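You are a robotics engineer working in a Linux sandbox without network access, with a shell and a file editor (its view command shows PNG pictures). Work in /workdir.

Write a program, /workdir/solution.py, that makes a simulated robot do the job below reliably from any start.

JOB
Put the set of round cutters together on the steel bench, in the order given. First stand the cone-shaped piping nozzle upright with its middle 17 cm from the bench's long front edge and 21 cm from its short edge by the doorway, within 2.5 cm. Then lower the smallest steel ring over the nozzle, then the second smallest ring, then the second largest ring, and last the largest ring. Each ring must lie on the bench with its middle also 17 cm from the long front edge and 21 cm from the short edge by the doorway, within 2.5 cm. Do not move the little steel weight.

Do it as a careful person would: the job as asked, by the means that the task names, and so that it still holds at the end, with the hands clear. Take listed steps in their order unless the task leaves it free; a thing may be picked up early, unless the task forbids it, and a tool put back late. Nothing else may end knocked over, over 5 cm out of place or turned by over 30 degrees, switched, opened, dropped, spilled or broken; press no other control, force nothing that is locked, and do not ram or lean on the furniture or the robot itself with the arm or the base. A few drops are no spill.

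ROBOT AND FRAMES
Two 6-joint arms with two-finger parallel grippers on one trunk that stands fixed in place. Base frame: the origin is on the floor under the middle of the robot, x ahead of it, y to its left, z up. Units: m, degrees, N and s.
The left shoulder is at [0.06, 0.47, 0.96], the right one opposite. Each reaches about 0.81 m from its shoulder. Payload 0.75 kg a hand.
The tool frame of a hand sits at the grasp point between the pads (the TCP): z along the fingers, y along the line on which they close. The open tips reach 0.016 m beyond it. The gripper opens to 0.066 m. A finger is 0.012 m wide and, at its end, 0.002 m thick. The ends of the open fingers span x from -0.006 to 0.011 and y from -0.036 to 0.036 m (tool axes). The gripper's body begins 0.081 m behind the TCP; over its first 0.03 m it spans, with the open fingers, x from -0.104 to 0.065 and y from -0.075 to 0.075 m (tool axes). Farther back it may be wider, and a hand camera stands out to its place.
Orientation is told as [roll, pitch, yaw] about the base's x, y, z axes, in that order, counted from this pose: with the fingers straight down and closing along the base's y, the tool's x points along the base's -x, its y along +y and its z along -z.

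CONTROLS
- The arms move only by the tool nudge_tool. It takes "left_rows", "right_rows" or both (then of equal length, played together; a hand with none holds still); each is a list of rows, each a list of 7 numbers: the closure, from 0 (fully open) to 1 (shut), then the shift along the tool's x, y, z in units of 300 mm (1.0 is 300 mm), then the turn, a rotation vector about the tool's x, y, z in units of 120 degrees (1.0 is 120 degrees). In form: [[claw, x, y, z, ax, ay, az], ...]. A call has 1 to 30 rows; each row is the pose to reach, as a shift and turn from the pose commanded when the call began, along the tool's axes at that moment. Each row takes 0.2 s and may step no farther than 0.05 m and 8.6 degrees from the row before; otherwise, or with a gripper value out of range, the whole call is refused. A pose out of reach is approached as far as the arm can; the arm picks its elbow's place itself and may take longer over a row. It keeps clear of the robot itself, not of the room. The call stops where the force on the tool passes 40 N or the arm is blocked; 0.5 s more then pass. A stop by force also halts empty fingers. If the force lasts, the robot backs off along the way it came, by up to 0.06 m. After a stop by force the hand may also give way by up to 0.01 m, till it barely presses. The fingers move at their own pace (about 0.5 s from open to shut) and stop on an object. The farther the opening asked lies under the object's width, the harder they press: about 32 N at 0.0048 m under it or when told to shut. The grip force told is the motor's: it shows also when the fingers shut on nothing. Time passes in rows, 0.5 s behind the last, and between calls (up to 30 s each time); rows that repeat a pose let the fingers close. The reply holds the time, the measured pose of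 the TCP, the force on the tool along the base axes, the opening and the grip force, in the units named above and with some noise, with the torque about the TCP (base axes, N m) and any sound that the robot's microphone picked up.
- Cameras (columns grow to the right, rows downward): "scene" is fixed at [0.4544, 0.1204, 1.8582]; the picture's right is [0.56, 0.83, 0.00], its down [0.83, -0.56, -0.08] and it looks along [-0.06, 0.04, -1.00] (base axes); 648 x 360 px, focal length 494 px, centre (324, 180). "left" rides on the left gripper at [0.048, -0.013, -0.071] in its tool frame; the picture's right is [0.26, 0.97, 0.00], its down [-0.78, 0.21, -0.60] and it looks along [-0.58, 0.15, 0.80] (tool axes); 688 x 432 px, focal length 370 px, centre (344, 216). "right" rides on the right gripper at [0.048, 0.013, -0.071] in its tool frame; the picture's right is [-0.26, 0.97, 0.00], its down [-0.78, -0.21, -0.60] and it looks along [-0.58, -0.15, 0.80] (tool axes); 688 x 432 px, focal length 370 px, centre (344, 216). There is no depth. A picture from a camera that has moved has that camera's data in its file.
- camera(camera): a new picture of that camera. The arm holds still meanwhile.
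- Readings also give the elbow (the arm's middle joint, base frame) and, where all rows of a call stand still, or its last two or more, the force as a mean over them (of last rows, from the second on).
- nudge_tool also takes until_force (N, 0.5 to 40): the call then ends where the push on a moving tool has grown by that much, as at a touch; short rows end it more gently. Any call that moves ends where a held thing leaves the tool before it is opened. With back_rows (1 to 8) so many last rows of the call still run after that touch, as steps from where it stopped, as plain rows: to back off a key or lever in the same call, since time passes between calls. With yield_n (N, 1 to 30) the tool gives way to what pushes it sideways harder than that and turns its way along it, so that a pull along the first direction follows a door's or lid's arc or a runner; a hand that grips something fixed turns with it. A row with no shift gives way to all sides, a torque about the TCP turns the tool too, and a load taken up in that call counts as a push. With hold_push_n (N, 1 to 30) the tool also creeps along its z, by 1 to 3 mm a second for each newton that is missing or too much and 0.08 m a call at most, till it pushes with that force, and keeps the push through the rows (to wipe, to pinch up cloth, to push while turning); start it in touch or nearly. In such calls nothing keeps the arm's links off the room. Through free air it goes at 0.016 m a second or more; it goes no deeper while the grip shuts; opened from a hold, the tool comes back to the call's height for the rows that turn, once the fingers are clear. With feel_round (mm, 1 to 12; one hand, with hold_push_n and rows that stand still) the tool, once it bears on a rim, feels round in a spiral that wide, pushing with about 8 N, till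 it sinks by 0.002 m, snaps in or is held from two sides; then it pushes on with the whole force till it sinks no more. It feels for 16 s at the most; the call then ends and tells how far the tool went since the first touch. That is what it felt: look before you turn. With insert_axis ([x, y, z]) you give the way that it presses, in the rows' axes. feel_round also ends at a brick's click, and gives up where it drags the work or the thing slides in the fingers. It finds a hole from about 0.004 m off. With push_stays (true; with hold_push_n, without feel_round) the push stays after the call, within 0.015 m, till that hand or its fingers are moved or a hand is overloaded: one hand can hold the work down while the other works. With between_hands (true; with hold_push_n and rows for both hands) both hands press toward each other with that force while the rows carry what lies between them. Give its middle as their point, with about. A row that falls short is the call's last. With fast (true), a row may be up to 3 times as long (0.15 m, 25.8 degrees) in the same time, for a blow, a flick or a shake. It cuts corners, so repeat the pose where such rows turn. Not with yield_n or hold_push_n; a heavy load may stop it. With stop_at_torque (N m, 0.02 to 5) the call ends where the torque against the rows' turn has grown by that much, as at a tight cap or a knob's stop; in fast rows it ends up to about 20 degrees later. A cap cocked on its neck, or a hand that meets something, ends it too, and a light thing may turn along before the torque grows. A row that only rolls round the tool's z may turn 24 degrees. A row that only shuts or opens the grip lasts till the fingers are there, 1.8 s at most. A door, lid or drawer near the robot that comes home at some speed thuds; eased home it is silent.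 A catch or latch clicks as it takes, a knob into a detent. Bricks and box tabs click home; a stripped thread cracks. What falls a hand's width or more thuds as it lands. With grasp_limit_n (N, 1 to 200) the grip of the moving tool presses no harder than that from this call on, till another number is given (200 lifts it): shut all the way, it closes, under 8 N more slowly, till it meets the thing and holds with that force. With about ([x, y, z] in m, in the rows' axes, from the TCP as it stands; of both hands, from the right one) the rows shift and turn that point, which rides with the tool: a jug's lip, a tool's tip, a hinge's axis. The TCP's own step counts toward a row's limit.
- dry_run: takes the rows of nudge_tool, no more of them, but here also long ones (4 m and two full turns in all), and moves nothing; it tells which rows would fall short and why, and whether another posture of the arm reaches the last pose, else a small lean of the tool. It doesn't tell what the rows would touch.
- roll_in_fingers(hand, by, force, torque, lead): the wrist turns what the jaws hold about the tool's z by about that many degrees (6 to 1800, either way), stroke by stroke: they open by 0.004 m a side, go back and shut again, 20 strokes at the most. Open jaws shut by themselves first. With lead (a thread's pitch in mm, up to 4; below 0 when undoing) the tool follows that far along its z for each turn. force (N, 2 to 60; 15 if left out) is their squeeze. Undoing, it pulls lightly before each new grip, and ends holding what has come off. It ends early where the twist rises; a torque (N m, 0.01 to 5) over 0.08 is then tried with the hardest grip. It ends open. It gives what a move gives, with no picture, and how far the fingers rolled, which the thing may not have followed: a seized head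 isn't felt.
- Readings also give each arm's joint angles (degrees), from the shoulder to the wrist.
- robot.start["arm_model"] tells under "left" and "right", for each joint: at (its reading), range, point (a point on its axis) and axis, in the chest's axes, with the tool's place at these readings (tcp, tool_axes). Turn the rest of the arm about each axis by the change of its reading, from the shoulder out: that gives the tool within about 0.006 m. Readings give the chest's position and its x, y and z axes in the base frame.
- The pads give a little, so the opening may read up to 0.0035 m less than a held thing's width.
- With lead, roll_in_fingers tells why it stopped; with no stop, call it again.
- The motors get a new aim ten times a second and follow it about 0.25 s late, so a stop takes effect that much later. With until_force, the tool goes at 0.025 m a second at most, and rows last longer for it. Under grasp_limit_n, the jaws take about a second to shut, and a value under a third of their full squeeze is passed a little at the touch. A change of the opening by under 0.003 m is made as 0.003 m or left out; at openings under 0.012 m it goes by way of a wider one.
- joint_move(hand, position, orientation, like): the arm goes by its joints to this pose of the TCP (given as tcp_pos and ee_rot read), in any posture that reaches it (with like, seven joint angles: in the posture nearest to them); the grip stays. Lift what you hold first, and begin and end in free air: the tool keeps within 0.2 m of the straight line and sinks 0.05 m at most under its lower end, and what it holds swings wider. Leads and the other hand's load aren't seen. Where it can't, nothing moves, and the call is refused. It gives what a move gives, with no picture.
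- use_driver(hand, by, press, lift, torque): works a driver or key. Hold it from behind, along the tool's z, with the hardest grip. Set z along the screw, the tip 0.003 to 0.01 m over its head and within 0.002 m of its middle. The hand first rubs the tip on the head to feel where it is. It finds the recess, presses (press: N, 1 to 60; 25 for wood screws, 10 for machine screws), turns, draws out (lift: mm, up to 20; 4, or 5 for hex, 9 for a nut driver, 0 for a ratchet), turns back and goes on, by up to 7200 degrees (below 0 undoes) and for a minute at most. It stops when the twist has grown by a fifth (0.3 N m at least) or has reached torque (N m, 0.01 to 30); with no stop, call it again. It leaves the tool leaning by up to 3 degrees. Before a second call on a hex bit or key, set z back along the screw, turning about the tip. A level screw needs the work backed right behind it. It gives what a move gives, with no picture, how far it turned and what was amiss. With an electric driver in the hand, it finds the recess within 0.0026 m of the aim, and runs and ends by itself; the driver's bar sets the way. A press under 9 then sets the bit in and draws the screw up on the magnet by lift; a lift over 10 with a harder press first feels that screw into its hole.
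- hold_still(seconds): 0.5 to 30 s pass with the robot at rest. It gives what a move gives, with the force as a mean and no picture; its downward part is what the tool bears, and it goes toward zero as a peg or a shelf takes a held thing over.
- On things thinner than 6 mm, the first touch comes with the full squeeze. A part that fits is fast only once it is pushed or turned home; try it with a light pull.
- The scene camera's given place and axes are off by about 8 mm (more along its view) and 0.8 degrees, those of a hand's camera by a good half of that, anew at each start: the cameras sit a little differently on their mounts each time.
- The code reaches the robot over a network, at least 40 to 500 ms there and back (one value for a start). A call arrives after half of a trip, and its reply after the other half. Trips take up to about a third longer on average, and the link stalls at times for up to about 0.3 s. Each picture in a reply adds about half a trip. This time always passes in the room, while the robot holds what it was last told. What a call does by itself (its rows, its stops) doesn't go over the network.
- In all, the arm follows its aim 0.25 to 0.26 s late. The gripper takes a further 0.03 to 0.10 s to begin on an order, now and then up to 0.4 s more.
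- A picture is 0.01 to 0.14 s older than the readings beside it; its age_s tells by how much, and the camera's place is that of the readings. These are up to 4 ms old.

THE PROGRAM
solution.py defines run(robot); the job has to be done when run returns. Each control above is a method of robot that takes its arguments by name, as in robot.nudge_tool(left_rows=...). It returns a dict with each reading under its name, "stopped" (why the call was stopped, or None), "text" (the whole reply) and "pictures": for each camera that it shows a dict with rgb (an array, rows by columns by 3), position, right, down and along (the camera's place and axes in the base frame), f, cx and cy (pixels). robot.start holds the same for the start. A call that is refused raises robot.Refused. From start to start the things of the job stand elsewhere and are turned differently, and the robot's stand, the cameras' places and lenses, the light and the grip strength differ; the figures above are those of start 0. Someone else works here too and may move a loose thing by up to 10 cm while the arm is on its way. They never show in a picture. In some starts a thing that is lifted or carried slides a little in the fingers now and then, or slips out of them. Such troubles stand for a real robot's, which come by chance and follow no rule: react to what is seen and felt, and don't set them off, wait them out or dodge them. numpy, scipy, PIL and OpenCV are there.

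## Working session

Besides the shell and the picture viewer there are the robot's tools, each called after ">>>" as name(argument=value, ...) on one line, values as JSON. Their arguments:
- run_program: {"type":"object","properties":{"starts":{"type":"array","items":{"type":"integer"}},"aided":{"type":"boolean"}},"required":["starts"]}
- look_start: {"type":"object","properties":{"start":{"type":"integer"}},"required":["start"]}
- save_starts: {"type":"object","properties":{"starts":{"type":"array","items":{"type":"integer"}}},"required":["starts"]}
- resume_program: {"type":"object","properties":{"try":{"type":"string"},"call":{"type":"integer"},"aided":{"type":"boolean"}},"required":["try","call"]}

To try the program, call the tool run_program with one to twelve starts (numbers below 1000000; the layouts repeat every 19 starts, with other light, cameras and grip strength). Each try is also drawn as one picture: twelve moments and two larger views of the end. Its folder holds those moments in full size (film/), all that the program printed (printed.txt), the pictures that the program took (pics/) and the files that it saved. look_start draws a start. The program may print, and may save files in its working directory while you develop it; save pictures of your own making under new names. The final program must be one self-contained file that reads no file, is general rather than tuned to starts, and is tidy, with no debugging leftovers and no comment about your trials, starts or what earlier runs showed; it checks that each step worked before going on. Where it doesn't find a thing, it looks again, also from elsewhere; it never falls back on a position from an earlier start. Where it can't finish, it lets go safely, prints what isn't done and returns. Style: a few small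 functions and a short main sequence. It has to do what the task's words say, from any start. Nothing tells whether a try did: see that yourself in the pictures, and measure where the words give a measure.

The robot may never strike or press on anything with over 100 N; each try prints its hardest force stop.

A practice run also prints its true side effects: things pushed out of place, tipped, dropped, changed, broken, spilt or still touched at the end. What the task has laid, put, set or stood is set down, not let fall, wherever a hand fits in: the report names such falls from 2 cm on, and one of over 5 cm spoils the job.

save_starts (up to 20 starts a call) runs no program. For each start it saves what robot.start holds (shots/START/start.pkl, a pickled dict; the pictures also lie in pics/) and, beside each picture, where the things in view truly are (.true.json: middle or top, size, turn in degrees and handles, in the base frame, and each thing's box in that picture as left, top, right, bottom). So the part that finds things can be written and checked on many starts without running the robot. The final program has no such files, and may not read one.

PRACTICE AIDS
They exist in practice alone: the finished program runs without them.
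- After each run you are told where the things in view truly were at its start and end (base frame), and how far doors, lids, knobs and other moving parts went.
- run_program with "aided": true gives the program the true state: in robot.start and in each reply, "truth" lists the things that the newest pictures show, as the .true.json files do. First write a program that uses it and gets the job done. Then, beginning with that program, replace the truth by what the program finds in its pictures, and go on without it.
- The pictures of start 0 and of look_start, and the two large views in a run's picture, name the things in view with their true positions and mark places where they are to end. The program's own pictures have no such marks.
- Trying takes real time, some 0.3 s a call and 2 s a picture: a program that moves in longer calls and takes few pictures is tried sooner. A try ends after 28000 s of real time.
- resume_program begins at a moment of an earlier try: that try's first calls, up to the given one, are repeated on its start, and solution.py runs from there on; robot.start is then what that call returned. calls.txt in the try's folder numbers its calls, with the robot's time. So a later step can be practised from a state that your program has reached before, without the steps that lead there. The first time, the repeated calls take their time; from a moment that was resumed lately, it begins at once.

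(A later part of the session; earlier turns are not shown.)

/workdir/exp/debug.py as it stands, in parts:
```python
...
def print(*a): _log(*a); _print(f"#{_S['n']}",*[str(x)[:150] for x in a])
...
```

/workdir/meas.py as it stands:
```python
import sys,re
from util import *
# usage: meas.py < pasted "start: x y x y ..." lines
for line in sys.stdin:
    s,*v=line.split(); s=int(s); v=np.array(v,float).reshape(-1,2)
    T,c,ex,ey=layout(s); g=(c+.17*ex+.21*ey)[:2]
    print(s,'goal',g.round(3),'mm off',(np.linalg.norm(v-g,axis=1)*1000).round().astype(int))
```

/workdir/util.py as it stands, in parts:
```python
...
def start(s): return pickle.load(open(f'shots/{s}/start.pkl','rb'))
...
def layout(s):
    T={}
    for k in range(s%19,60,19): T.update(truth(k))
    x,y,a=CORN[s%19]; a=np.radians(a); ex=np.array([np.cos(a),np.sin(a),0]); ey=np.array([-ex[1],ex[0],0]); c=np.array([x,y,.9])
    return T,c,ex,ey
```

>>> run_program(starts=[71,72,73,74,75,76,77,78,79,80,81,82])

```text
start 71: the program ran to its end; ended at 262 s after 54 calls; force stops 0; side effects: none; picture: runs/037_start71/film.png
truly, at the start (base frame, m): star piping nozzle middle [0.693, 0.102, 0.921], turned 112.0 degrees; main bench top [1.07, -0.25, 0.9], turned -90.0 degrees; pastry ring middle [0.662, -0.124, 0.915], turned -73.0 degrees; pastry ring middle [0.437, -0.015, 0.915], turned -164.0 degrees; pastry ring middle [0.42, -0.11, 0.915], turned -90.0 degrees; pastry ring middle [0.33, -0.067, 0.915], turned 5.0 degrees; bench scraper middle [0.481, -0.216, 0.911], turned -100.0 degrees; dome bonbon mould middle [0.49, -0.42, 0.912], turned 180.0 degrees; mixing bowl middle [0.69, -0.27, 0.938], turned 180.0 degrees
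truly, at the end (base frame, m): star piping nozzle middle [0.749, 0.022, 0.921], turned 94.0 degrees; main bench top [1.07, -0.25, 0.9], turned -90.0 degrees; pastry ring middle [0.662, -0.124, 0.915], turned -73.0 degrees; pastry ring middle [0.437, -0.015, 0.915], turned -164.0 degrees; pastry ring middle [0.42, -0.11, 0.915], turned -90.0 degrees; pastry ring middle [0.33, -0.067, 0.915], turned 5.0 degrees; pastry brush middle [0.38, -0.583, 1.325], turned 90.0 degrees; dome bonbon mould middle [0.49, -0.42, 0.912], turned 180.0 degrees; bench scraper middle [0.481, -0.216, 0.911], turned -100.0 degrees; rubber spatula middle [0.557, -0.569, 0.906], turned -176.0 degrees; turner middle [0.58, -0.583, 1.266], turned 90.0 degrees
Trouble: the nozzle is no longer where it was
Trouble: the nozzle is out of reach
Trouble: the nozzle is out of reach
Trouble: the nozzle is out of reach
Trouble: the nozzle is out of reach
Trouble: the nozzle is out of reach
Trouble: the nozzle is not where it seemed to be
Trouble: the nozzle is not where it seemed to be
Trouble: the nozzle is out of reach
Trouble: the nozzle is out of reach
Trouble: the nozzle is out of reach
Trouble: the nozzle is not where it seemed to be
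Trouble: the nozzle is not where it seemed to be
Trouble: the nozzle is not where it seemed to be
Not done. Not seen in place: nozzle, 44 mm ring, 54 mm ring, 64 mm ring, 74 mm ring.

start 72: the program ran to its end; ended at 425 s after 196 calls; force stops 0; side effects: none; picture: runs/037_start72/film.png
truly, at the start (base frame, m): star piping nozzle middle [0.407, 0.465, 0.921], turned -124.0 degrees; pastry ring middle [0.586, 0.428, 0.915], turned -63.0 degrees; pastry ring middle [0.464, 0.17, 0.915], turned 0.0 degrees; pastry ring middle [0.584, 0.17, 0.915], turned 0.0 degrees; pastry ring middle [0.524, 0.105, 0.915], turned 0.0 degrees; test weight middle [0.514, 0.5, 0.913], turned 0.0 degrees
truly, at the end (base frame, m): star piping nozzle middle [0.468, 0.258, 0.921], turned -123.0 degrees; pastry ring middle [0.469, 0.257, 0.915], turned -47.0 degrees; pastry ring middle [0.47, 0.257, 0.915], turned -51.0 degrees; pastry ring middle [0.472, 0.258, 0.915], turned 56.0 degrees; pastry ring middle [0.473, 0.258, 0.915], turned 24.0 degrees; test weight middle [0.514, 0.5, 0.913], turned 0.0 degrees
Done.

start 73: the program ran to its end; ended at 546 s after 261 calls; force stops 0; side effects: none; picture: runs/037_start73/film.png
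truly, at the start (base frame, m): star piping nozzle middle [0.54, 0.332, 0.921], turned -115.0 degrees; pastry ring middle [0.635, 0.242, 0.915], turned 17.0 degrees; pastry ring middle [0.414, 0.202, 0.915], turned -129.0 degrees; pastry ring middle [0.496, 0.098, 0.915], turned -45.0 degrees; pastry ring middle [0.408, 0.094, 0.915], turned -45.0 degrees; bench scraper middle [0.614, 0.066, 0.911], turned -55.0 degrees
truly, at the end (base frame, m): star piping nozzle middle [0.555, 0.17, 0.921], turned -136.0 degrees; pastry ring middle [0.556, 0.167, 0.915], turned -1.0 degrees; pastry ring middle [0.557, 0.167, 0.915], turned -142.0 degrees; pastry ring middle [0.556, 0.168, 0.915], turned -41.0 degrees; pastry ring middle [0.556, 0.168, 0.915], turned -20.0 degrees
Trouble: the fingers did not get the nozzle
Trouble: the fingers did not get the nozzle
Done.

start 74: the program ran to its end; ended at 462 s after 199 calls; force stops 0; side effects: none; picture: runs/037_start74/film.png
truly, at the start (base frame, m): star piping nozzle middle [0.499, 0.256, 0.921], turned -15.0 degrees; main bench top [1.075, 0.368, 0.9], turned -45.0 degrees; pastry ring middle [0.63, 0.264, 0.915], turned -166.0 degrees; pastry ring middle [0.402, 0.134, 0.915], turned -15.0 degrees; pastry ring middle [0.465, 0.059, 0.915], turned -45.0 degrees; pastry ring middle [0.373, 0.029, 0.915], turned 149.0 degrees; test weight middle [0.648, 0.342, 0.913], turned -45.0 degrees; bench scraper middle [0.582, 0.027, 0.911], turned -55.0 degrees
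truly, at the end (base frame, m): star piping nozzle middle [0.514, 0.131, 0.921], turned -10.0 degrees; main bench top [1.075, 0.368, 0.9], turned -45.0 degrees; pastry ring middle [0.519, 0.13, 0.915], turned 151.0 degrees; pastry ring middle [0.52, 0.131, 0.915], turned -24.0 degrees; pastry ring middle [0.52, 0.133, 0.915], turned -58.0 degrees; pastry ring middle [0.521, 0.132, 0.915], turned 161.0 degrees
Done.

start 75: the program ran to its end; ended at 378 s after 184 calls; force stops 0; side effects: none; picture: runs/037_start75/film.png
truly, at the start (base frame, m): star piping nozzle middle [0.588, 0.322, 0.921], turned -35.0 degrees; pastry ring middle [0.651, 0.235, 0.915], turned -70.0 degrees; pastry ring middle [0.434, 0.157, 0.915], turned 158.0 degrees; pastry ring middle [0.508, 0.055, 0.915], turned -45.0 degrees; pastry ring middle [0.419, 0.052, 0.915], turned -45.0 degrees; bench scraper middle [0.626, 0.023, 0.911], turned -55.0 degrees; test weight middle [0.692, 0.338, 0.913], turned -45.0 degrees
truly, at the end (base frame, m): star piping nozzle middle [0.56, 0.168, 0.921], turned -47.0 degrees; pastry ring middle [0.563, 0.167, 0.915], turned -81.0 degrees; pastry ring middle [0.563, 0.169, 0.915], turned 168.0 degrees; pastry ring middle [0.563, 0.169, 0.915], turned -34.0 degrees; pastry ring middle [0.563, 0.169, 0.915], turned 0.0 degrees
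Done.

start 76: the program ran to its end; ended at 425 s after 197 calls; force stops 0; side effects: none; picture: runs/037_start76/film.png
truly, at the start (base frame, m): star piping nozzle middle [0.546, 0.296, 0.921], turned -176.0 degrees; main bench top [1.039, 0.403, 0.9], turned -45.0 degrees; pastry ring middle [0.654, 0.233, 0.915], turned 44.0 degrees; pastry ring middle [0.431, 0.106, 0.915], turned -43.0 degrees; pastry ring middle [0.494, 0.052, 0.915], turned 42.0 degrees; pastry ring middle [0.398, 0.033, 0.915], turned -45.0 degrees; bench scraper middle [0.604, 0.005, 0.911], turned -55.0 degrees
truly, at the end (base frame, m): star piping nozzle middle [0.484, 0.167, 0.921], turned -164.0 degrees; main bench top [1.039, 0.403, 0.9], turned -45.0 degrees; pastry ring middle [0.485, 0.163, 0.915], turned 24.0 degrees; pastry ring middle [0.486, 0.163, 0.915], turned -32.0 degrees; pastry ring middle [0.486, 0.164, 0.915], turned 43.0 degrees; pastry ring middle [0.487, 0.166, 0.915], turned -32.0 degrees
Trouble: the 54 mm ring is no longer where it was
Done.

start 77: the program ran to its end; ended at 491 s after 234 calls; force stops 0; side effects: none; picture: runs/037_start77/film.png
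truly, at the start (base frame, m): star piping nozzle middle [0.513, 0.316, 0.921], turned -28.0 degrees; pastry ring middle [0.554, 0.179, 0.915], turned -152.0 degrees; pastry ring middle [0.383, 0.171, 0.915], turned -45.0 degrees; pastry ring middle [0.44, 0.086, 0.915], turned 116.0 degrees; pastry ring middle [0.361, 0.038, 0.915], turned 136.0 degrees; test weight middle [0.652, 0.369, 0.913], turned -45.0 degrees; bench scraper middle [0.586, 0.054, 0.911], turned -55.0 degrees
truly, at the end (base frame, m): star piping nozzle middle [0.488, 0.177, 0.921], turned -27.0 degrees; pastry ring middle [0.493, 0.178, 0.915], turned -157.0 degrees; pastry ring middle [0.492, 0.177, 0.915], turned -49.0 degrees; pastry ring middle [0.49, 0.177, 0.915], turned 131.0 degrees; pastry ring middle [0.49, 0.177, 0.915], turned 153.0 degrees
Trouble: the 74 mm ring is not in its place
Done.

start 78: the program ran to its end; ended at 440 s after 200 calls; force stops 0; side effects: none; picture: runs/037_start78/film.png
truly, at the start (base frame, m): star piping nozzle middle [0.601, 0.077, 0.921], turned -14.0 degrees; main bench top [1.02, -0.3, 0.9], turned -90.0 degrees; pastry ring middle [0.631, -0.129, 0.915], turned -40.0 degrees; pastry ring middle [0.37, -0.032, 0.915], turned -90.0 degrees; pastry ring middle [0.37, -0.152, 0.915], turned -90.0 degrees; pastry ring middle [0.305, -0.092, 0.915], turned -90.0 degrees; bench scraper middle [0.431, -0.258, 0.911], turned -100.0 degrees; dome bonbon mould middle [0.44, -0.462, 0.912], turned -180.0 degrees; mixing bowl middle [0.64, -0.312, 0.938], turned -180.0 degrees; test weight middle [0.7, -0.082, 0.913], turned -90.0 degrees
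truly, at the end (base frame, m): star piping nozzle middle [0.47, -0.067, 0.921], turned -23.0 degrees; main bench top [1.02, -0.3, 0.9], turned -90.0 degrees; pastry ring middle [0.473, -0.066, 0.915], turned -82.0 degrees; pastry ring middle [0.473, -0.067, 0.915], turned -100.0 degrees; pastry ring middle [0.475, -0.068, 0.915], turned -66.0 degrees; pastry ring middle [0.475, -0.067, 0.915], turned -110.0 degrees; dome bonbon mould middle [0.44, -0.462, 0.912], turned -180.0 degrees; bench scraper middle [0.431, -0.258, 0.911], turned -100.0 degrees; rubber spatula middle [0.507, -0.611, 0.906], turned -176.0 degrees; turner middle [0.53, -0.632, 1.266], turned 90.0 degrees
Done.

start 79: the program ran to its end; ended at 397 s after 202 calls; force stops 0; side effects: none; picture: runs/037_start79/film.png
truly, at the start (base frame, m): star piping nozzle middle [0.513, 0.388, 0.921], turned 108.0 degrees; main bench top [1.004, 0.438, 0.9], turned -45.0 degrees; pastry ring middle [0.491, 0.152, 0.915], turned -164.0 degrees; pastry ring middle [0.379, 0.154, 0.915], turned 38.0 degrees; pastry ring middle [0.448, 0.076, 0.915], turned -45.0 degrees; pastry ring middle [0.349, 0.046, 0.915], turned 46.0 degrees; test weight middle [0.631, 0.359, 0.913], turned -45.0 degrees; bench scraper middle [0.566, 0.044, 0.911], turned -55.0 degrees
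truly, at the end (base frame, m): star piping nozzle middle [0.449, 0.205, 0.921], turned 107.0 degrees; main bench top [1.004, 0.438, 0.9], turned -45.0 degrees; pastry ring middle [0.451, 0.207, 0.915], turned 125.0 degrees; pastry ring middle [0.45, 0.208, 0.915], turned 51.0 degrees; pastry ring middle [0.449, 0.209, 0.915], turned -54.0 degrees; pastry ring middle [0.449, 0.21, 0.915], turned 20.0 degrees; test weight middle [0.631, 0.359, 0.913], turned -45.0 degrees
Done.

start 80: the program ran to its end; ended at 537 s after 189 calls; force stops 0; side effects: none; picture: runs/037_start80/film.png
truly, at the start (base frame, m): star piping nozzle middle [0.58, 0.024, 0.921], turned 97.0 degrees; pastry ring middle [0.633, -0.154, 0.915], turned -129.0 degrees; pastry ring middle [0.37, -0.057, 0.915], turned -90.0 degrees; pastry ring middle [0.37, -0.177, 0.915], turned -90.0 degrees; pastry ring middle [0.305, -0.117, 0.915], turned -90.0 degrees; bench scraper middle [0.431, -0.283, 0.911], turned -100.0 degrees; dome bonbon mould middle [0.44, -0.487, 0.912], turned -180.0 degrees; mixing bowl middle [0.64, -0.337, 0.938], turned -180.0 degrees
truly, at the end (base frame, m): star piping nozzle middle [0.467, -0.073, 0.921], turned 60.0 degrees; main bench top [1.02, -0.3, 0.9], turned -90.0 degrees; pastry ring middle [0.468, -0.074, 0.915], turned -163.0 degrees; pastry ring middle [0.469, -0.075, 0.915], turned -84.0 degrees; pastry ring middle [0.47, -0.074, 0.915], turned -46.0 degrees; pastry ring middle [0.469, -0.075, 0.915], turned -82.0 degrees; dome bonbon mould middle [0.44, -0.487, 0.912], turned -180.0 degrees; bench scraper middle [0.431, -0.283, 0.911], turned -100.0 degrees; rubber spatula middle [0.507, -0.636, 0.906],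 turned -176.0 degrees; mixing bowl middle [0.64, -0.337, 0.938], turned -180.0 degrees
Done.

start 81: the program ran to its end; ended at 618 s after 153 calls; force stops 0; side effects: none; picture: runs/037_start81/film.png
truly, at the start (base frame, m): star piping nozzle middle [0.685, 0.11, 0.921], turned 120.0 degrees; pastry ring middle [0.636, -0.023, 0.915], turned 1.0 degrees; pastry ring middle [0.484, -0.066, 0.915], turned 164.0 degrees; pastry ring middle [0.528, -0.146, 0.915], turned -45.0 degrees; pastry ring middle [0.44, -0.15, 0.915], turned -45.0 degrees; bench scraper middle [0.646, -0.178, 0.911], turned -55.0 degrees
truly, at the end (base frame, m): star piping nozzle middle [0.59, -0.08, 0.921], turned 127.0 degrees; pastry ring middle [0.717, -0.028, 0.915], turned -1.0 degrees; pastry ring middle [0.484, -0.066, 0.915], turned 164.0 degrees; pastry ring middle [0.528, -0.146, 0.915], turned -45.0 degrees; pastry ring middle [0.44, -0.15, 0.915], turned -45.0 degrees
Trouble: the 44 mm ring is no longer where it was
Trouble: the 44 mm ring is out of reach
Trouble: the 44 mm ring is out of reach
Trouble: the 44 mm ring is out of reach
Trouble: the 44 mm ring is not where it seemed to be
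Trouble: the 44 mm ring is not where it seemed to be
Trouble: the 44 mm ring is out of reach
Trouble: the 44 mm ring is not where it seemed to be
Trouble: the 44 mm ring is not where it seemed to be
Trouble: the 44 mm ring is out of reach
Not done. Not seen in place: 44 mm ring, 54 mm ring, 64 mm ring, 74 mm ring.

start 82: the program ran to its end; ended at 490 s after 230 calls; force stops 1, the hardest at 40 N; side effects: none; picture: runs/037_start82/film.png
truly, at the start (base frame, m): star piping nozzle middle [0.594, 0.023, 0.921], turned -39.0 degrees; pastry ring middle [0.522, -0.103, 0.915], turned 144.0 degrees; pastry ring middle [0.434, -0.031, 0.915], turned 10.0 degrees; pastry ring middle [0.42, -0.124, 0.915], turned -90.0 degrees; pastry ring middle [0.355, -0.064, 0.915], turned -90.0 degrees; bench scraper middle [0.481, -0.23, 0.911], turned -100.0 degrees; dome bonbon mould middle [0.49, -0.434, 0.912], turned 180.0 degrees; mixing bowl middle [0.69, -0.284, 0.938], turned 180.0 degrees
truly, at the end (base frame, m): star piping nozzle middle [0.514, -0.019, 0.921], turned -68.0 degrees; pastry ring middle [0.516, -0.017, 0.915], turned 145.0 degrees; pastry ring middle [0.516, -0.017, 0.915], turned 39.0 degrees; pastry ring middle [0.516, -0.016, 0.915], turned -97.0 degrees; pastry ring middle [0.516, -0.017, 0.915], turned -108.0 degrees; dome bonbon mould middle [0.49, -0.434, 0.912], turned 180.0 degrees; bench scraper middle [0.481, -0.23, 0.911], turned -100.0 degrees; rubber spatula middle [0.557, -0.583, 0.906], turned -176.0 degrees; turner middle [0.58, -0.583, 1.266], turned 90.0 degrees
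Trouble: the right arm stopped in row 4 (right hand): the force on the tool passed its limit at 40 N (the readings are from after the stop); the commanded pose is now the measured one
Done.
```

```bash
cd /workdir; export OMP_NUM_THREADS=1 OPENBLAS_NUM_THREADS=1; python meas.py <<'E'
72 .468 .258 .469 .257 .47 .257 .472 .258 .473 .258
73 .555 .17 .556 .167 .557 .167 .556 .168 .556 .168
74 .514 .131 .519 .13 .52 .131 .52 .133 .521 .132
75 .56 .168 .563 .167 .563 .169 .563 .169 .563 .169
76 .484 .167 .485 .163 .486 .163 .486 .164 .487 .166
77 .488 .177 .493 .178 .492 .177 .49 .177 .49 .177
78 .47 -.067 .473 -.066 .473 -.067 .475 -.068 .475 -.067
79 .449 .205 .451 .207 .45 .208 .449 .209 .449 .21
80 .467 -.073 .468 -.074 .469 -.075 .47 -.074 .469 -.075
82 .514 -.019 .516 -.017 .516 -.017 .516 -.016 .516 -.017
E
python - <<'E'
from util import *
np.set_printoptions(precision=3,suppress=True,linewidth=200)
st=start(14); print(st['chest position']); m=st['arm_model']
for side in ('left','right'):
    print(side,{k:np.array(v) for k,v in m[side].items()})
for s in range(0,60):
    st=start(s); print(s,np.array(st['chest position']),np.array(st['arm_model']['left']['point'][1]),end=' | ')
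    if s%3==2: print()
print()
for s in range(19):
    T,c,ex,ey=layout(s); sh=[np.array([.06,.47]),np.array([.06,-.47])]
    sh=[(np.array(start(s)['chest position'])+start(s)['arm_model'][k]['point'][1])[:2] for k in('left','right')]
    print(s,{n[:6]:round(min(np.linalg.norm(np.array(T[n]['centre'][:2])-x) for x in sh),3) for n in('star piping nozzle','r44','r54','r64','r74')})
E
cat tp3.py
```

```text
72 goal [0.47 0.26] mm off [3 3 3 3 4]
73 goal [0.552 0.169] mm off [3 5 6 4 4]
74 goal [0.517 0.134] mm off [4 5 5 4 5]
75 goal [0.552 0.169] mm off [ 8 12 11 11 11]
76 goal [0.481 0.169] mm off [4 8 8 7 7]
77 goal [0.481 0.169] mm off [11 15 14 12 12]
78 goal [ 0.46 -0.07] mm off [10 14 13 15 15]
79 goal [0.446 0.204] mm off [3 6 6 6 7]
80 goal [ 0.46 -0.07] mm off [ 8  9 10 11 10]
82 goal [ 0.51 -0.02] mm off [4 7 7 7 7]
[-0.0, -0.0001, 0.9598]
left {'at': array([-38.06,   2.63,   0.  ,  83.61,  -0.19,  95.96, -38.09]), 'range': array([[-175.,  175.],
       [-104.,   70.],
       [   0.,    0.],
       [   2.,  178.],
       [-175.,  175.],
       [-105.,  126.],
       [-175.,  175.]]), 'point': array([[ 0.06 ,  0.47 , -0.048],
       [ 0.06 ,  0.47 ,  0.   ],
       [ 0.06 ,  0.47 ,  0.   ],
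       [ 0.118,  0.515,  0.297],
       [ 0.275,  0.638,  0.31 ],
       [ 0.353,  0.7  ,  0.317],
       [ 0.35 ,  0.698,  0.212]]), 'axis': array([[ 0.   ,  0.   , -1.   ],
       [-0.617,  0.787,  0.   ],
       [ 0.   ,  0.   ,  0.   ],
       [-0.617,  0.787,  0.   ],
       [-0.786, -0.615, -0.066],
       [-0.617,  0.787,  0.003],
       [ 0.032,  0.021,  0.999]]), 'slides': array([False, False, False, False, False, False, False]), 'tcp': array([0.347, 0.696, 0.117]), 'tool_axes': array([[-1.   , -0.   ,  0.032],
       [-0.001,  1.   , -0.021],
       [-0.032, -0.021, -0.999]])}
right {'at': array([59.73,  9.42,  0.  , 71.61, -0.1 , 99.69, 59.63]), 'range': array([[-175.,  175.],
       [-104.,   70.],
       [   0.,    0.],
       [   2.,  178.],
       [-175.,  175.],
       [-105.,  126.],
       [-175.,  175.]]), 'point': array([[ 0.06 , -0.47 , -0.048],
       [ 0.06 , -0.47 ,  0.   ],
       [ 0.06 , -0.47 ,  0.   ],
       [ 0.114, -0.377,  0.286],
       [ 0.214, -0.206,  0.317],
       [ 0.264, -0.121,  0.333],
       [ 0.263, -0.122,  0.228]]), 'axis': array([[ 0.   ,  0.   ,  1.   ],
       [-0.864,  0.504,  0.   ],
       [ 0.   ,  0.   ,  0.   ],
       [-0.864,  0.504,  0.   ],
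       [ 0.498,  0.853,  0.156],
       [-0.864,  0.504, -0.002],
       [-0.005, -0.012, -1.   ]]), 'slides': array([False, False, False, False, False, False, False]), 'tcp': array([ 0.263, -0.123,  0.133]), 'tool_axes': array([[-1.   , -0.001,  0.004],
       [-0.001,  1.   , -0.012],
       [-0.004, -0.012, -1.   ]])}
0 [-0.    0.    0.96] [0.06 0.47 0.  ] | 1 [ 0.   -0.    0.96] [0.06 0.47 0.  ] | 2 [-0.   -0.    0.96] [0.06 0.47 0.  ] | 
3 [0.   0.   0.96] [0.06 0.47 0.  ] | 4 [0.   0.   0.96] [0.06 0.47 0.  ] | 5 [-0.   -0.    0.96] [0.06 0.47 0.  ] | 
6 [-0.    0.    0.96] [0.06 0.47 0.  ] | 7 [0.   0.   0.96] [0.06 0.47 0.  ] | 8 [-0.   -0.    0.96] [0.06 0.47 0.  ] | 
9 [0.   0.   0.96] [0.06 0.47 0.  ] | 10 [0.   0.   0.96] [0.06 0.47 0.  ] | 11 [0.   0.   0.96] [0.06 0.47 0.  ] | 
12 [ 0.   -0.    0.96] [0.06 0.47 0.  ] | 13 [-0.   -0.    0.96] [0.06 0.47 0.  ] | 14 [-0.   -0.    0.96] [0.06 0.47 0.  ] | 
15 [-0.    0.    0.96] [0.06 0.47 0.  ] | 16 [-0.    0.    0.96] [0.06 0.47 0.  ] | 17 [ 0.   -0.    0.96] [0.06 0.47 0.  ] | 
18 [-0.   -0.    0.96] [0.06 0.47 0.  ] | 19 [-0.    0.    0.96] [0.06 0.47 0.  ] | 20 [ 0.   -0.    0.96] [0.06 0.47 0.  ] | 
21 [0.   0.   0.96] [0.06 0.47 0.  ] | 22 [-0.    0.    0.96] [0.06 0.47 0.  ] | 23 [-0.   -0.    0.96] [0.06 0.47 0.  ] | 
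24 [-0.    0.    0.96] [0.06 0.47 0.  ] | 25 [-0.    0.    0.96] [0.06 0.47 0.  ] | 26 [-0.   -0.    0.96] [0.06 0.47 0.  ] | 
27 [-0.   -0.    0.96] [0.06 0.47 0.  ] | 28 [-0.   -0.    0.96] [0.06 0.47 0.  ] | 29 [-0.    0.    0.96] [0.06 0.47 0.  ] | 
30 [ 0.   -0.    0.96] [0.06 0.47 0.  ] | 31 [ 0.   -0.    0.96] [0.06 0.47 0.  ] | 32 [0.   0.   0.96] [0.06 0.47 0.  ] | 
33 [-0.   -0.    0.96] [0.06 0.47 0.  ] | 34 [-0.    0.    0.96] [0.06 0.47 0.  ] | 35 [ 0.   -0.    0.96] [0.06 0.47 0.  ] | 
36 [0.   0.   0.96] [0.06 0.47 0.  ] | 37 [-0.    0.    0.96] [0.06 0.47 0.  ] | 38 [ 0.   -0.    0.96] [0.06 0.47 0.  ] | 
39 [0.   0.   0.96] [0.06 0.47 0.  ] | 40 [ 0.   -0.    0.96] [0.06 0.47 0.  ] | 41 [0.   0.   0.96] [0.06 0.47 0.  ] | 
42 [-0.    0.    0.96] [0.06 0.47 0.  ] | 43 [ 0.   -0.    0.96] [0.06 0.47 0.  ] | 44 [-0.    0.    0.96] [0.06 0.47 0.  ] | 
45 [-0.   -0.    0.96] [0.06 0.47 0.  ] | 46 [0.   0.   0.96] [0.06 0.47 0.  ] | 47 [ 0.   -0.    0.96] [0.06 0.47 0.  ] | 
48 [-0.    0.    0.96] [0.06 0.47 0.  ] | 49 [ 0.   -0.    0.96] [0.06 0.47 0.  ] | 50 [-0.   -0.    0.96] [0.06 0.47 0.  ] | 
51 [-0.    0.    0.96] [0.06 0.47 0.  ] | 52 [-0.   -0.    0.96] [0.06 0.47 0.  ] | 53 [0.   0.   0.96] [0.06 0.47 0.  ] | 
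54 [ 0.   -0.    0.96] [0.06 0.47 0.  ] | 55 [-0.   -0.    0.96] [0.06 0.47 0.  ] | 56 [0.   0.   0.96] [0.06 0.47 0.  ] | 
57 [-0.   -0.    0.96] [0.06 0.47 0.  ] | 58 [-0.   -0.    0.96] [0.06 0.47 0.  ] | 59 [ 0.   -0.    0.96] [0.06 0.47 0.  ] | 

0 {'star p': np.float64(0.516), 'r44': np.float64(0.64), 'r54': np.float64(0.52), 'r64': np.float64(0.603), 'r74': np.float64(0.552)}
1 {'star p': np.float64(0.478), 'r44': np.float64(0.573), 'r54': np.float64(0.44), 'r64': np.float64(0.54), 'r74': np.float64(0.526)}
2 {'star p': np.float64(0.669), 'r44': np.float64(0.665), 'r54': np.float64(0.537), 'r64': np.float64(0.444), 'r74': np.float64(0.451)}
3 {'star p': np.float64(0.46), 'r44': np.float64(0.536), 'r54': np.float64(0.449), 'r64': np.float64(0.553), 'r74': np.float64(0.513)}
4 {'star p': np.float64(0.685), 'r44': np.float64(0.654), 'r54': np.float64(0.516), 'r64': np.float64(0.426), 'r74': np.float64(0.43)}
5 {'star p': np.float64(0.721), 'r44': np.float64(0.73), 'r54': np.float64(0.586), 'r64': np.float64(0.569), 'r74': np.float64(0.497)}
6 {'star p': np.float64(0.696), 'r44': np.float64(0.59), 'r54': np.float64(0.577), 'r64': np.float64(0.499), 'r74': np.float64(0.502)}
7 {'star p': np.float64(0.547), 'r44': np.float64(0.58), 'r54': np.float64(0.473), 'r64': np.float64(0.592), 'r74': np.float64(0.543)}
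8 {'star p': np.float64(0.437), 'r44': np.float64(0.57), 'r54': np.float64(0.406), 'r64': np.float64(0.526), 'r74': np.float64(0.471)}
9 {'star p': np.float64(0.57), 'r44': np.float64(0.592), 'r54': np.float64(0.436), 'r64': np.float64(0.349), 'r74': np.float64(0.345)}
10 {'star p': np.float64(0.547), 'r44': np.float64(0.668), 'r54': np.float64(0.577), 'r64': np.float64(0.66), 'r74': np.float64(0.597)}
11 {'star p': np.float64(0.509), 'r44': np.float64(0.657), 'r54': np.float64(0.53), 'r64': np.float64(0.63), 'r74': np.float64(0.579)}
12 {'star p': np.float64(0.524), 'r44': np.float64(0.62), 'r54': np.float64(0.476), 'r64': np.float64(0.611), 'r74': np.float64(0.555)}
13 {'star p': np.float64(0.517), 'r44': np.float64(0.469), 'r54': np.float64(0.395), 'r64': np.float64(0.316), 'r74': np.float64(0.309)}
14 {'star p': np.float64(0.732), 'r44': np.float64(0.694), 'r54': np.float64(0.591), 'r64': np.float64(0.509), 'r74': np.float64(0.485)}
15 {'star p': np.float64(0.347), 'r44': np.float64(0.528), 'r54': np.float64(0.503), 'r64': np.float64(0.604), 'r74': np.float64(0.59)}
16 {'star p': np.float64(0.5), 'r44': np.float64(0.619), 'r54': np.float64(0.444), 'r64': np.float64(0.573), 'r74': np.float64(0.512)}
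17 {'star p': np.float64(0.488), 'r44': np.float64(0.606), 'r54': np.float64(0.479), 'r64': np.float64(0.577), 'r74': np.float64(0.541)}
18 {'star p': np.float64(0.548), 'r44': np.float64(0.636), 'r54': np.float64(0.488), 'r64': np.float64(0.611), 'r74': np.float64(0.551)}
from tp import *
def one(a):
    s,k=a; rng=np.random.default_rng(100*s+k)
    arms,S,pl,upd=world(s); t=time.time()
    p0=pl[NOZZLE].copy()
    while True:
        x=(S.goal if k%2 else p0+(S.goal-p0)*rng.uniform())+np.r_[rng.normal(size=2)*.04,0]
        if all(apart(x,pl[r])>r.radius+.022 for r in RINGS): break
    pose=NOZZLE.resting(x,101,rng.uniform(0,360)); out=f'{s:2d}/{k} reach {[round(apart(x,a.shoulder),2) for a in arms]} foot {[round((bearing(pose.axes[:,2])-a.heading(x))%360-180) for a in arms]}'
    for n in range(5):
        pl[NOZZLE]=below(NOZZLE.middle(pose)); upd()
        try: p=plan_move(arms,S,NOZZLE,pose,False,[])
        except Trouble as e: out+=' FAIL'; break
        out+=desc(S,p); pose=p.end
        if p.nests: break
    return out+' %.0fs'%(time.time()-t)
if __name__=='__main__':
    from multiprocessing import Pool
    with Pool(2) as p:
        for o in p.imap(one,[(s,k) for k in eval(sys.argv[1]) for s in (eval(sys.argv[2]) if sys.argv[2:] else range(19))]): print(o,flush=True)
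```

```bash
cd /workdir && ls && wc -l solution.py src/*.py && ls old
```

```text
__pycache__
exp
fing.py
fing2.py
fing3.py
kin.py
lib0.py
m1.py
m2.py
meas.py
mk.sh
mont.py
offs.py
old
park.py
pics
runs
shots
solution.py
src
start0
t71.py
t71b.py
tf.py
tg.py
tg2.py
th.py
th2.py
tid.py
tid2.py
tj.py
tk.py
tk2.py
tl.py
tmv.py
tn.py
tn2.py
tp.py
tp2.py
tp3.py
tprof.py
tq.py
tr.py
tr2.py
truth.txt
ts.py
ts2.out
ts2.py
tsv.py
tv.py
tvis.py
tw.py
ty.py
util.py
vw.py
vz.py
  1287 solution.py
   103 src/a_head.py
   270 src/b_vision.py
   184 src/c_arm.py
   208 src/d_scene.py
   125 src/e_plan.py
   397 src/f_job.py
  2574 total
final_036.py
sol_dev_021.py
src1
src2
src3
src4
src5
src6
src7
src8
```

```bash
cd /workdir && cat src/a_head.py src/c_arm.py src/e_plan.py
```

```text
"""Stand the piping nozzle at its place on the steel bench and nest the four rings over it."""
import itertools

import cv2
import numpy as np
from scipy import ndimage
from scipy.linalg import block_diag
from scipy.optimize import linear_sum_assignment
from scipy.spatial.transform import Rotation

BENCH_Z = 0.90
FROM_FRONT, FROM_SIDE, TOLERANCE = 0.17, 0.21, 0.025
CELL = 0.002
PATIENCE = 14  # rounds without progress before the job is given up
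LEVEL = 12  # degrees of lean up to which a thing seems to stand level
UP = np.array([0.0, 0.0, 1.0])
TOOL_DOWN = np.diag([-1.0, 1.0, -1.0])


class Trouble(Exception):
    """A step did not go as it should."""


def turn(vector):
    return cv2.Rodrigues(np.array(vector, float))[0]


def turn_between(start, end):
    return Rotation.from_matrix(end @ start.T).as_rotvec()


def yawed(degrees):
    return turn((0, 0, np.radians(degrees)))


def pitched(degrees):
    return turn((0, np.radians(degrees), 0))


def lean(axes):
    """Degrees by which these axes are off upright."""
    return np.degrees(np.arctan2(np.hypot(*axes[:2, 2]), axes[2, 2]))


def righting(axes):
    """The least turn that stands these axes upright."""
    return np.cross(axes[:, 2], UP) / np.sinc(lean(axes) / 180)


def bearing(vector):
    return np.degrees(np.arctan2(vector[1], vector[0]))


def box(xs, ys, zs):
    """The corners of a box that is given in mm."""
    return np.array([[x, y, z] for x in xs for y in ys for z in zs]) / 1000


def unit(vectors):
    return vectors / (np.linalg.norm(vectors, axis=-1, keepdims=True) + 1e-12)


def apart(a, b):
    """Level distance between two places."""
    return float(np.linalg.norm(a[:2] - b[:2]))


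def below(place):
    """The spot on the bench under a place."""
    return np.r_[place[:2], BENCH_Z]


def off_path(place, start, end):
    """Level distance of a place from the straight way between two others."""
    way = (end - start)[:2]
    return apart(place, start + (end - start) * np.clip((place - start)[:2] @ way / (way @ way + 1e-9), 0, 1))


class Pose:
    """A place and three axes (the matrix's columns)."""

    def __init__(self, place, axes=None):
        self.place = np.array(place, float)
        self.axes = np.eye(3) if axes is None else axes

    def __matmul__(self, other):
        return Pose(self.carry(other.place), self.axes @ other.axes)

    def inverse(self):
        return Pose(-self.axes.T @ self.place, self.axes.T)

    def carry(self, points):
        return self.place + np.asarray(points) @ self.axes.T

    def local(self, points):
        return (points - self.place) @ self.axes

    def moved(self, shift, spin=(0, 0, 0)):
        return Pose(self.place + shift, turn(spin) @ self.axes)

    def gap_to(self, other):
        return np.r_[other.place - self.place, turn_between(self.axes, other.axes)]



# ---------------------------------------------------------------- the arms

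def hand_axes(yaw, tilt):
    """Tool axes with the fingers leaning by tilt toward the heading yaw; a tilt below 0 turns the camera's side up."""
    return yawed(yaw) @ pitched(-tilt) @ TOOL_DOWN


def between(start, end, pace):
    """Poses from start to end, at most pace and a few degrees apart."""
    gap = start.gap_to(end)
    count = int(np.ceil(max(np.linalg.norm(gap[:3]) / pace, np.linalg.norm(gap[3:]) / (2.8 * pace), 1e-6)))
    return [start.moved(gap[:3] * share, gap[3:] * share) for share in np.arange(1, count + 1) / count]


def aloft(pose):
    """The pose drawn back along the fingers till it is above all that stands on the bench."""
    return pose @ Pose([0, 0, max(0, BENCH_Z + 0.125 - pose.place[2]) / min(pose.axes[2, 2], -0.3)])


class Arm:
    """One arm: its model, its readings, and moves that allow for its soft joints."""
    UPPER, FORE, HAND, SPAN = 0.306, 0.300, 0.200, 0.066
    BODY = [box((-22, 22), (-76, 76), (-96, -72)), box((40, 62), (-26, 26), (-92, -71)),
            box((-112, -20), (-24, 24), (-135, -86)), box((-35, 40), (-40, 40), (-200, -96))]
    # Degrees that a joint rests beyond its command after rising and after falling: at no reach, and more per metre.
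    RISEN = np.array([[-0.1, -0.3, 0.0, -0.12, -0.1, -0.1], [0, 1.4, 0, 0, 0, 0]])
    FALLEN = np.array([[0.1, 0.15, 0.55, 0.12, 0.25, 0.1], [0, 4.5, 0, 0, 0, 0]])

    def __init__(self, robot, side):
        self.robot, self.side, self.reading = robot, side, robot.start
        chest = Pose(robot.start['chest position'], np.array(robot.start['chest axes']).T)
        self.shoulder = chest.carry(robot.start['arm_model'][side]['point'][1])
        self.claw, self.aim, self.adrift = 0.0, self.told, True
        # What the pictures tell of the readings' errors: the hand's twist, the camera's seat, the offset from the scene picture.
        self.twist, self.seat, self.offset = np.zeros(3), Pose(np.zeros(3)), np.zeros(3)

    def read(self, name):
        return np.array(self.reading[f'{self.side}_{name}'], float)

    @property
    def opening(self):
        return float(self.read('opening'))

    @property
    def told(self):
        """The tool's pose as the motors tell it."""
        return Pose(self.read('tcp_pos'), Rotation.from_euler('xyz', self.read('ee_rot'), degrees=True).as_matrix() @ TOOL_DOWN)

    @property
    def tool(self):
        return self.twisted(self.told, 1)

    def heading(self, place):
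        return bearing(place - self.shoulder)

    def twisted(self, pose, sense):
        return pose.moved(0, sense * yawed(self.heading(pose.place)) @ self.twist)

    def posture(self, pose):
        """The six joint angles for a pose, or for the nearest one that the arm stretches to."""
        wrist = pose.place - self.HAND * pose.axes[:, 2] - self.shoulder
        far = np.linalg.norm(wrist)
        rise, raised, bent = np.degrees(np.arccos(np.clip(
            [wrist[2] / far, (far ** 2 + self.UPPER ** 2 - self.FORE ** 2) / (2 * far * self.UPPER),
             (far ** 2 - self.UPPER ** 2 - self.FORE ** 2) / (2 * self.UPPER * self.FORE)], -1, 1)))
        hand = (yawed(bearing(wrist)) @ pitched(rise - raised + bent)).T @ pose.axes
        return np.array([bearing(wrist), rise - raised, bent, bearing(hand[:, 2]), lean(hand), bearing(hand[2] * [-1, 1, 1])])

    def chain(self, joints):
        """The places of the elbow and the wrist, and the tool's pose, at these joint angles."""
        upper = Pose(self.shoulder, yawed(joints[0]) @ pitched(joints[1]))
        elbow = upper @ Pose(self.UPPER * UP, pitched(joints[2]))
        wrist = elbow @ Pose(self.FORE * UP, yawed(joints[3]) @ pitched(joints[4]) @ yawed(joints[5]))
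        return elbow.place, wrist.place, wrist @ Pose(self.HAND * UP)

    def strain(self, *poses):
        """How awkward the worst of these poses is for the arm; out of reach it is infinite."""
        worst = 0
        for pose in poses:
            _, _, elbow, forearm, wrist, roll = self.posture(self.twisted(pose.moved(self.offset), -1))
            ease = min(1, (elbow - 16) / 32, (140 - elbow) / 10, (90 - abs(forearm)) / 30,
                       (120 - wrist) / 15, (wrist - 15) / 15, (168 - abs(roll)) / 6)
            if ease < 0:
                return np.inf
            worst = max(worst, 6 * (1 - ease) ** 2 + (lean(-pose.axes) / 45) ** 2 + (forearm / 50) ** 2 + (roll / 400) ** 2)
        return worst

    def send(self, aims, **options):
        """Command a row for each pose."""
        rows = [[self.claw, *(self.aim.local(aim.place) / 0.3).tolist(),
                 *(np.degrees(turn_between(self.aim.axes, aim.axes) @ self.aim.axes) / 120).tolist()] for aim in aims]
        self.reading = self.robot.nudge_tool(**{f'{self.side}_rows': rows}, **options)
        self.aim = aims[-1]
        if self.reading['stopped']:
            self.aim, self.adrift = self.told, True
            raise Trouble(f'the {self.side} arm {self.reading["stopped"]}')

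    def move(self, *poses, pace=0.025):
        """Go straight from pose to pose, leading each joint by what friction holds it back."""
        here, joints, aims = self.told, self.posture(self.told), [self.aim]
        lag = joints - self.posture(self.aim)
        for pose in poses:
            for here in between(here, self.twisted(pose, -1), pace):
                wanted, reach = self.posture(here), np.array([1, apart(here.place, self.shoulder)])
                if np.abs(wanted - joints).max() > 90:
                    raise Trouble(f'the {self.side} wrist does not turn that far')
                band = np.array([reach @ self.RISEN, reach @ self.FALLEN])
                risen, fallen = band - self.adrift * band.mean(0)
                driven = np.abs(wanted - joints) > [0.04, 0.12, 0.06, 0.06, 0.06, 0.1]
                lag[driven] = np.where(wanted > joints, lag.clip(risen - 0.7, risen), lag.clip(fallen, fallen + 0.7))[driven]
                joints[driven] = wanted[driven]
                aims += between(aims[-1], self.chain(joints - lag)[2], 0.048)
            aims += aims[-1:] * 2
        for first in range(1, len(aims), 30):
            self.send(aims[first:first + 30])

    def settle(self, pose, within=0.0015, pace=0.015):
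        """Go to a pose and correct till the tool is there."""
        for _ in range(4):
            self.move(pose, pace=pace)
            miss = np.linalg.norm((pose.place - self.tool.place) * [1, 1, 0.6])
            if miss < within:
                return
        if miss > 0.005:
            raise Trouble(f'something is in the way of the {self.side} hand')

    def way(self, start, end):
        """Poses that lead to the end: straight if the arm can follow, else as its joints would go, but no lower."""
        if self.strain(*between(start, end, 0.03)) < np.inf:
            return [end]
        first, last = self.posture(start), self.posture(end)
        count, least = int(np.abs(last - first).max() / 30) + 1, min(start.place[2], end.place[2])
        poses = [self.chain(first + (last - first) * k / count)[2] for k in range(1, count)]
        return [pose.moved(UP * max(0, least - pose.place[2])) for pose in poses] + [end]

    def travel(self, pose):
        """Go to a pose, passing high over the bench."""
        self.move(aloft(self.tool), *self.way(aloft(self.tool), aloft(pose)), pose, pace=0.04)

    def park(self):
        """Go to the side of the robot, clear of the bench and of the scene camera's view."""
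        place = self.shoulder * [1, 0.96, 1] + [0.18, 0, 0.13]
        pose = Pose(place, hand_axes(self.heading(place), 0))
        if np.linalg.norm(self.tool.place - place) > 0.04 and self.reading is not self.robot.start:
            self.travel(pose)
        if self.adrift:
            self.reading = self.robot.joint_move(hand=self.side, position=place.tolist(), orientation=[0, 0, self.heading(place)],
                                                 like=list(self.robot.start[f'{self.side}_joint angles']))
            self.adrift = bool(self.reading['stopped'])
            self.aim = self.told if self.adrift else pose

    def grip(self, opening, **options):
        """Open or shut the fingers on the spot."""
        self.claw = float(np.clip(1 - opening / self.SPAN, 0, 1))
        self.send([self.aim] * 4, **options)

    def links(self):
        """Convex bodies that cover the arm."""
        elbow, wrist, _ = self.chain(self.posture(self.told))
        cube = box((-45, 45), (-45, 45), (-45, 45))
        limbs = [np.vstack([cube + elbow, cube + end]) for end in (self.shoulder, wrist)]
        return limbs + [self.tool.carry(part) for part in self.BODY + Fingers(self.opening).bodies()]

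    def calibrate(self, picture):
        """Find how the hand's camera sits, from the open fingers in its picture."""
        seen = find(View(picture), Fingers(self.SPAN), self.told, (0.004, 0.005, 0.01, 0.01))
        self.seat = seen.pose.inverse() @ self.told

    def look(self):
        """A new picture from the hand, with the fingers left out."""
        view = View(self.robot.camera(camera=self.side)['pictures'][self.side], self.tool @ self.seat @ self.told.inverse())
        for finger in Fingers(self.opening).bodies():
            view.block(self.tool.carry(finger), 4)
        return view

    def level_by(self, pose):
        """Correct the hand's twist by a thing that stands level; tells that thing's corrected pose."""
        in_hand = self.tool.inverse() @ pose
        twist = self.twist + righting(pose.axes) @ yawed(self.heading(self.tool.place))
        if np.linalg.norm(twist) < np.radians(LEVEL):
            self.twist = twist
        return self.tool @ in_hand


# ---------------------------------------------------------------- planning

def is_wide(shape):
    """Rings too wide for the hand are pinched by their wall."""
    return 2 * shape.radius > Arm.SPAN - 0.006


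def gape(shape):
    """How far the fingers open to take a shape."""
    return 0.028 if is_wide(shape) else min(Arm.SPAN, 2 * shape.radius + 0.018)


def hold_of(shape, tilt, side):
    """The pose of a gripped thing in the tool's axes; the cone is met by the middle of the fingers' ends, not by a corner."""
    axes = hand_axes(0, tilt)
    if is_wide(shape):
        return Pose([0, side * (shape.radius - shape.wall / 2), shape.height - 0.008] - axes @ [0.004, 0, 0.016], axes).inverse()
    back = np.interp(tilt, (-55, -30, 30, 55), (0, -0.004, 0.004, 0)) if shape is NOZZLE else 0
    return Pose([-back, 0, 0.02] - axes @ [0.004, 0, 0.009], axes).inverse()


def holding(hold, pose, axes):
    """The tool pose, near these axes, that has a held thing at a pose, whatever its spin."""
    trim = np.cross((axes @ hold.axes)[:, 2], pose.axes[:, 2])
    axes = turn(unit(trim) * np.interp(np.linalg.norm(trim), (0.035, 0.22, 0.23), (0, 0.2, 0))) @ axes
    return Pose(pose.place - axes @ hold.place, axes)


def hover(place, axes):
    """A tool pose from which the hand's camera sees a place on the bench well."""
    pose = Pose(place + 0.015 * UP, axes) @ Pose([0.03, 0, -0.09])
    return pose.moved(UP * max(0, place[2] + 0.085 - pose.place[2]))


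def hand_parts(opening):
    return np.array(Arm.BODY + [part for finger in Fingers.BOXES for part in Fingers(opening).both(finger)])


def clearance(tool, parts, points):
    """How near the hand comes to any of the points; the fingertips may come nearer to the bench than its body."""
    local = tool.local(points)[:, None]
    gaps = np.maximum(np.maximum(parts.min(1) - local, local - parts.max(1)), 0)
    heights = tool.carry(parts)[..., 2].min(1) - BENCH_Z
    return min(np.sqrt((gaps ** 2).sum(2).min()), heights[:len(Arm.BODY)].min() - 0.004, heights.min() + 0.012)


def stances(arms, shape, pose, things):
    """For each arm, tilt and side of the grip: the hand's ways to hold a thing at a pose, as (strain, spin, axes)."""
    points = np.vstack([other.skin(Pose(place)) for other, place in things if apart(place, pose.place) < 0.25] + [UP])
    parts, place, floor = hand_parts(gape(shape)), below(shape.middle(pose)), shape.bottom(pose) - 0.006
    leaning = Pose(pose.place, turn(-righting(pose.axes)))
    frames = [leaning @ Pose(np.zeros(3), yawed(bearing(pose.axes[:, 2]) + yaw)) for yaw in range(0, 360, 10)]
    ways = {}
    for tilt, side in itertools.product(range(-155, 156, 5), (1, -1) if is_wide(shape) else (0,)):
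        grip = hold_of(shape, tilt, side).inverse()
        tools = [tool for tool in (frame @ grip for frame in frames)
                 if tool.axes[2, 0] < 0.72 and tool.axes[2, 2] < -0.49 and tool.carry(parts)[..., 2].min() > floor]
        for arm, tool in itertools.product(arms, tools):
            strain = arm.strain(tool.moved(0.05 * UP), aloft(tool), aloft(hover(place, tool.axes)))
            if strain < np.inf:
                strain += 12 * max(0, 1 - clearance(tool, parts, points) / 0.016) ** 2
                ways.setdefault((arm, tilt, side), []).append((strain, arm.posture(tool) @ [1, 0, 0, 0, 0, -1], tool.axes))
    return {way: sorted(choices, key=lambda choice: choice[0])[:8] for way, choices in ways.items()}


def blindness(arm, tilt, side):
    """How badly the hand's camera sees the nest through a ring that is held in this way."""
    behind_finger = side == {'left': -1, 'right': 1}[arm.side]
    return min(12, (max(0, tilt + (25 if behind_finger else 10)) / 10) ** 2) + 1.5 * behind_finger


class Plan:
    """The easiest way to carry a shape from one pose to another in one grip; a fallen thing may be stood up aslant."""

    def __init__(self, shape, start, taking, end, putting, nests):
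        self.shape, self.start, self.end, self.nests, self.strain = shape, start, end, nests, np.inf
        threads = nests and shape in RINGS
        slants = (0, 20, -20) if lean(start.axes) > 60 > lean(end.axes) and not threads else (0,)
        for ((arm, tilt, side), takes), slant in itertools.product(taking.items(), slants):
            extra = blindness(arm, tilt, side) * threads + abs(slant) / 10
            for take, put in itertools.product(takes, putting.get((arm, tilt + slant, side), [])):
                strain = take[0] + put[0] + extra + ((take[1] - put[1]) / 120) ** 2
                if strain < self.strain and abs(take[1] - put[1]) < 170:
                    self.strain, self.arm, self.tilt, self.side = strain, arm, tilt, side
                    self.taking, self.putting = take[2], put[2]
        self.effort = self.strain + 2 + 5 * apart(start.place, end.place)


def stopovers(survey, shape, start):
    """Poses in which a thing may be put down on its way: upright, or if it has fallen also lying another way."""
    poses = [Pose(place) for place in survey.free]
    if lean(start.axes) > 60:
        places = [below(shape.middle(start))] + sorted(survey.free, key=lambda place: place[0])[:6:2]
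        poses += [shape.resting(place, lean(start.axes), heading) for place in places for heading in range(0, 360, 40)]
    return poses


def wary(ways, failures):
    """The ways to hold a thing, with more strain on those that are like a plan that failed."""
    def doubt(arm, tilt, side):
        return sum(0.3 + 0.5 * (abs(tilt - plan.tilt) < 10 and side == plan.side) for plan in failures if plan.arm is arm)
    return {way: [(strain + doubt(*way), *rest) for strain, *rest in choices] for way, choices in ways.items()}


def plan_move(arms, survey, shape, start, aside, failures):
    """A plan that takes a thing to the nest, or to a free place if it is to go aside or has to change grips there."""
    things, nest = survey.others(shape, start.place), Pose(survey.nest)
    taking = wary(stances(arms, shape, start, things), [plan for plan in failures if plan.shape is shape])
    putting = stances(arms, shape, nest, survey.others(shape, start.place, nest=False))
    direct = Plan(shape, start, taking, nest, putting, True)
    choices = [(np.inf if aside else direct.strain, direct)]
    if taking and choices[0][0] > 8:
        stops = [(stop, stances(arms, shape, stop, things)) for stop in stopovers(survey, shape, start)]
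        rest = [Plan(shape, *stop, nest, putting, True).strain for stop in stops]
        hops = np.array([[Plan(shape, *stop, *other, False).effort if other is not stop else 0 for other in stops] for stop in stops])
        for _ in range(2 * bool(stops)):
            rest = (hops + rest).min(1)
        firsts = [Plan(shape, start, taking, *stop, False) for stop in stops]
        choices += [(first.effort + more, first) for first, more in zip(firsts, rest)]
    cost, plan = min(choices, key=lambda choice: choice[0])
    if cost == np.inf:
        raise Trouble(f'the {shape.name} is out of reach')
    return plan
```

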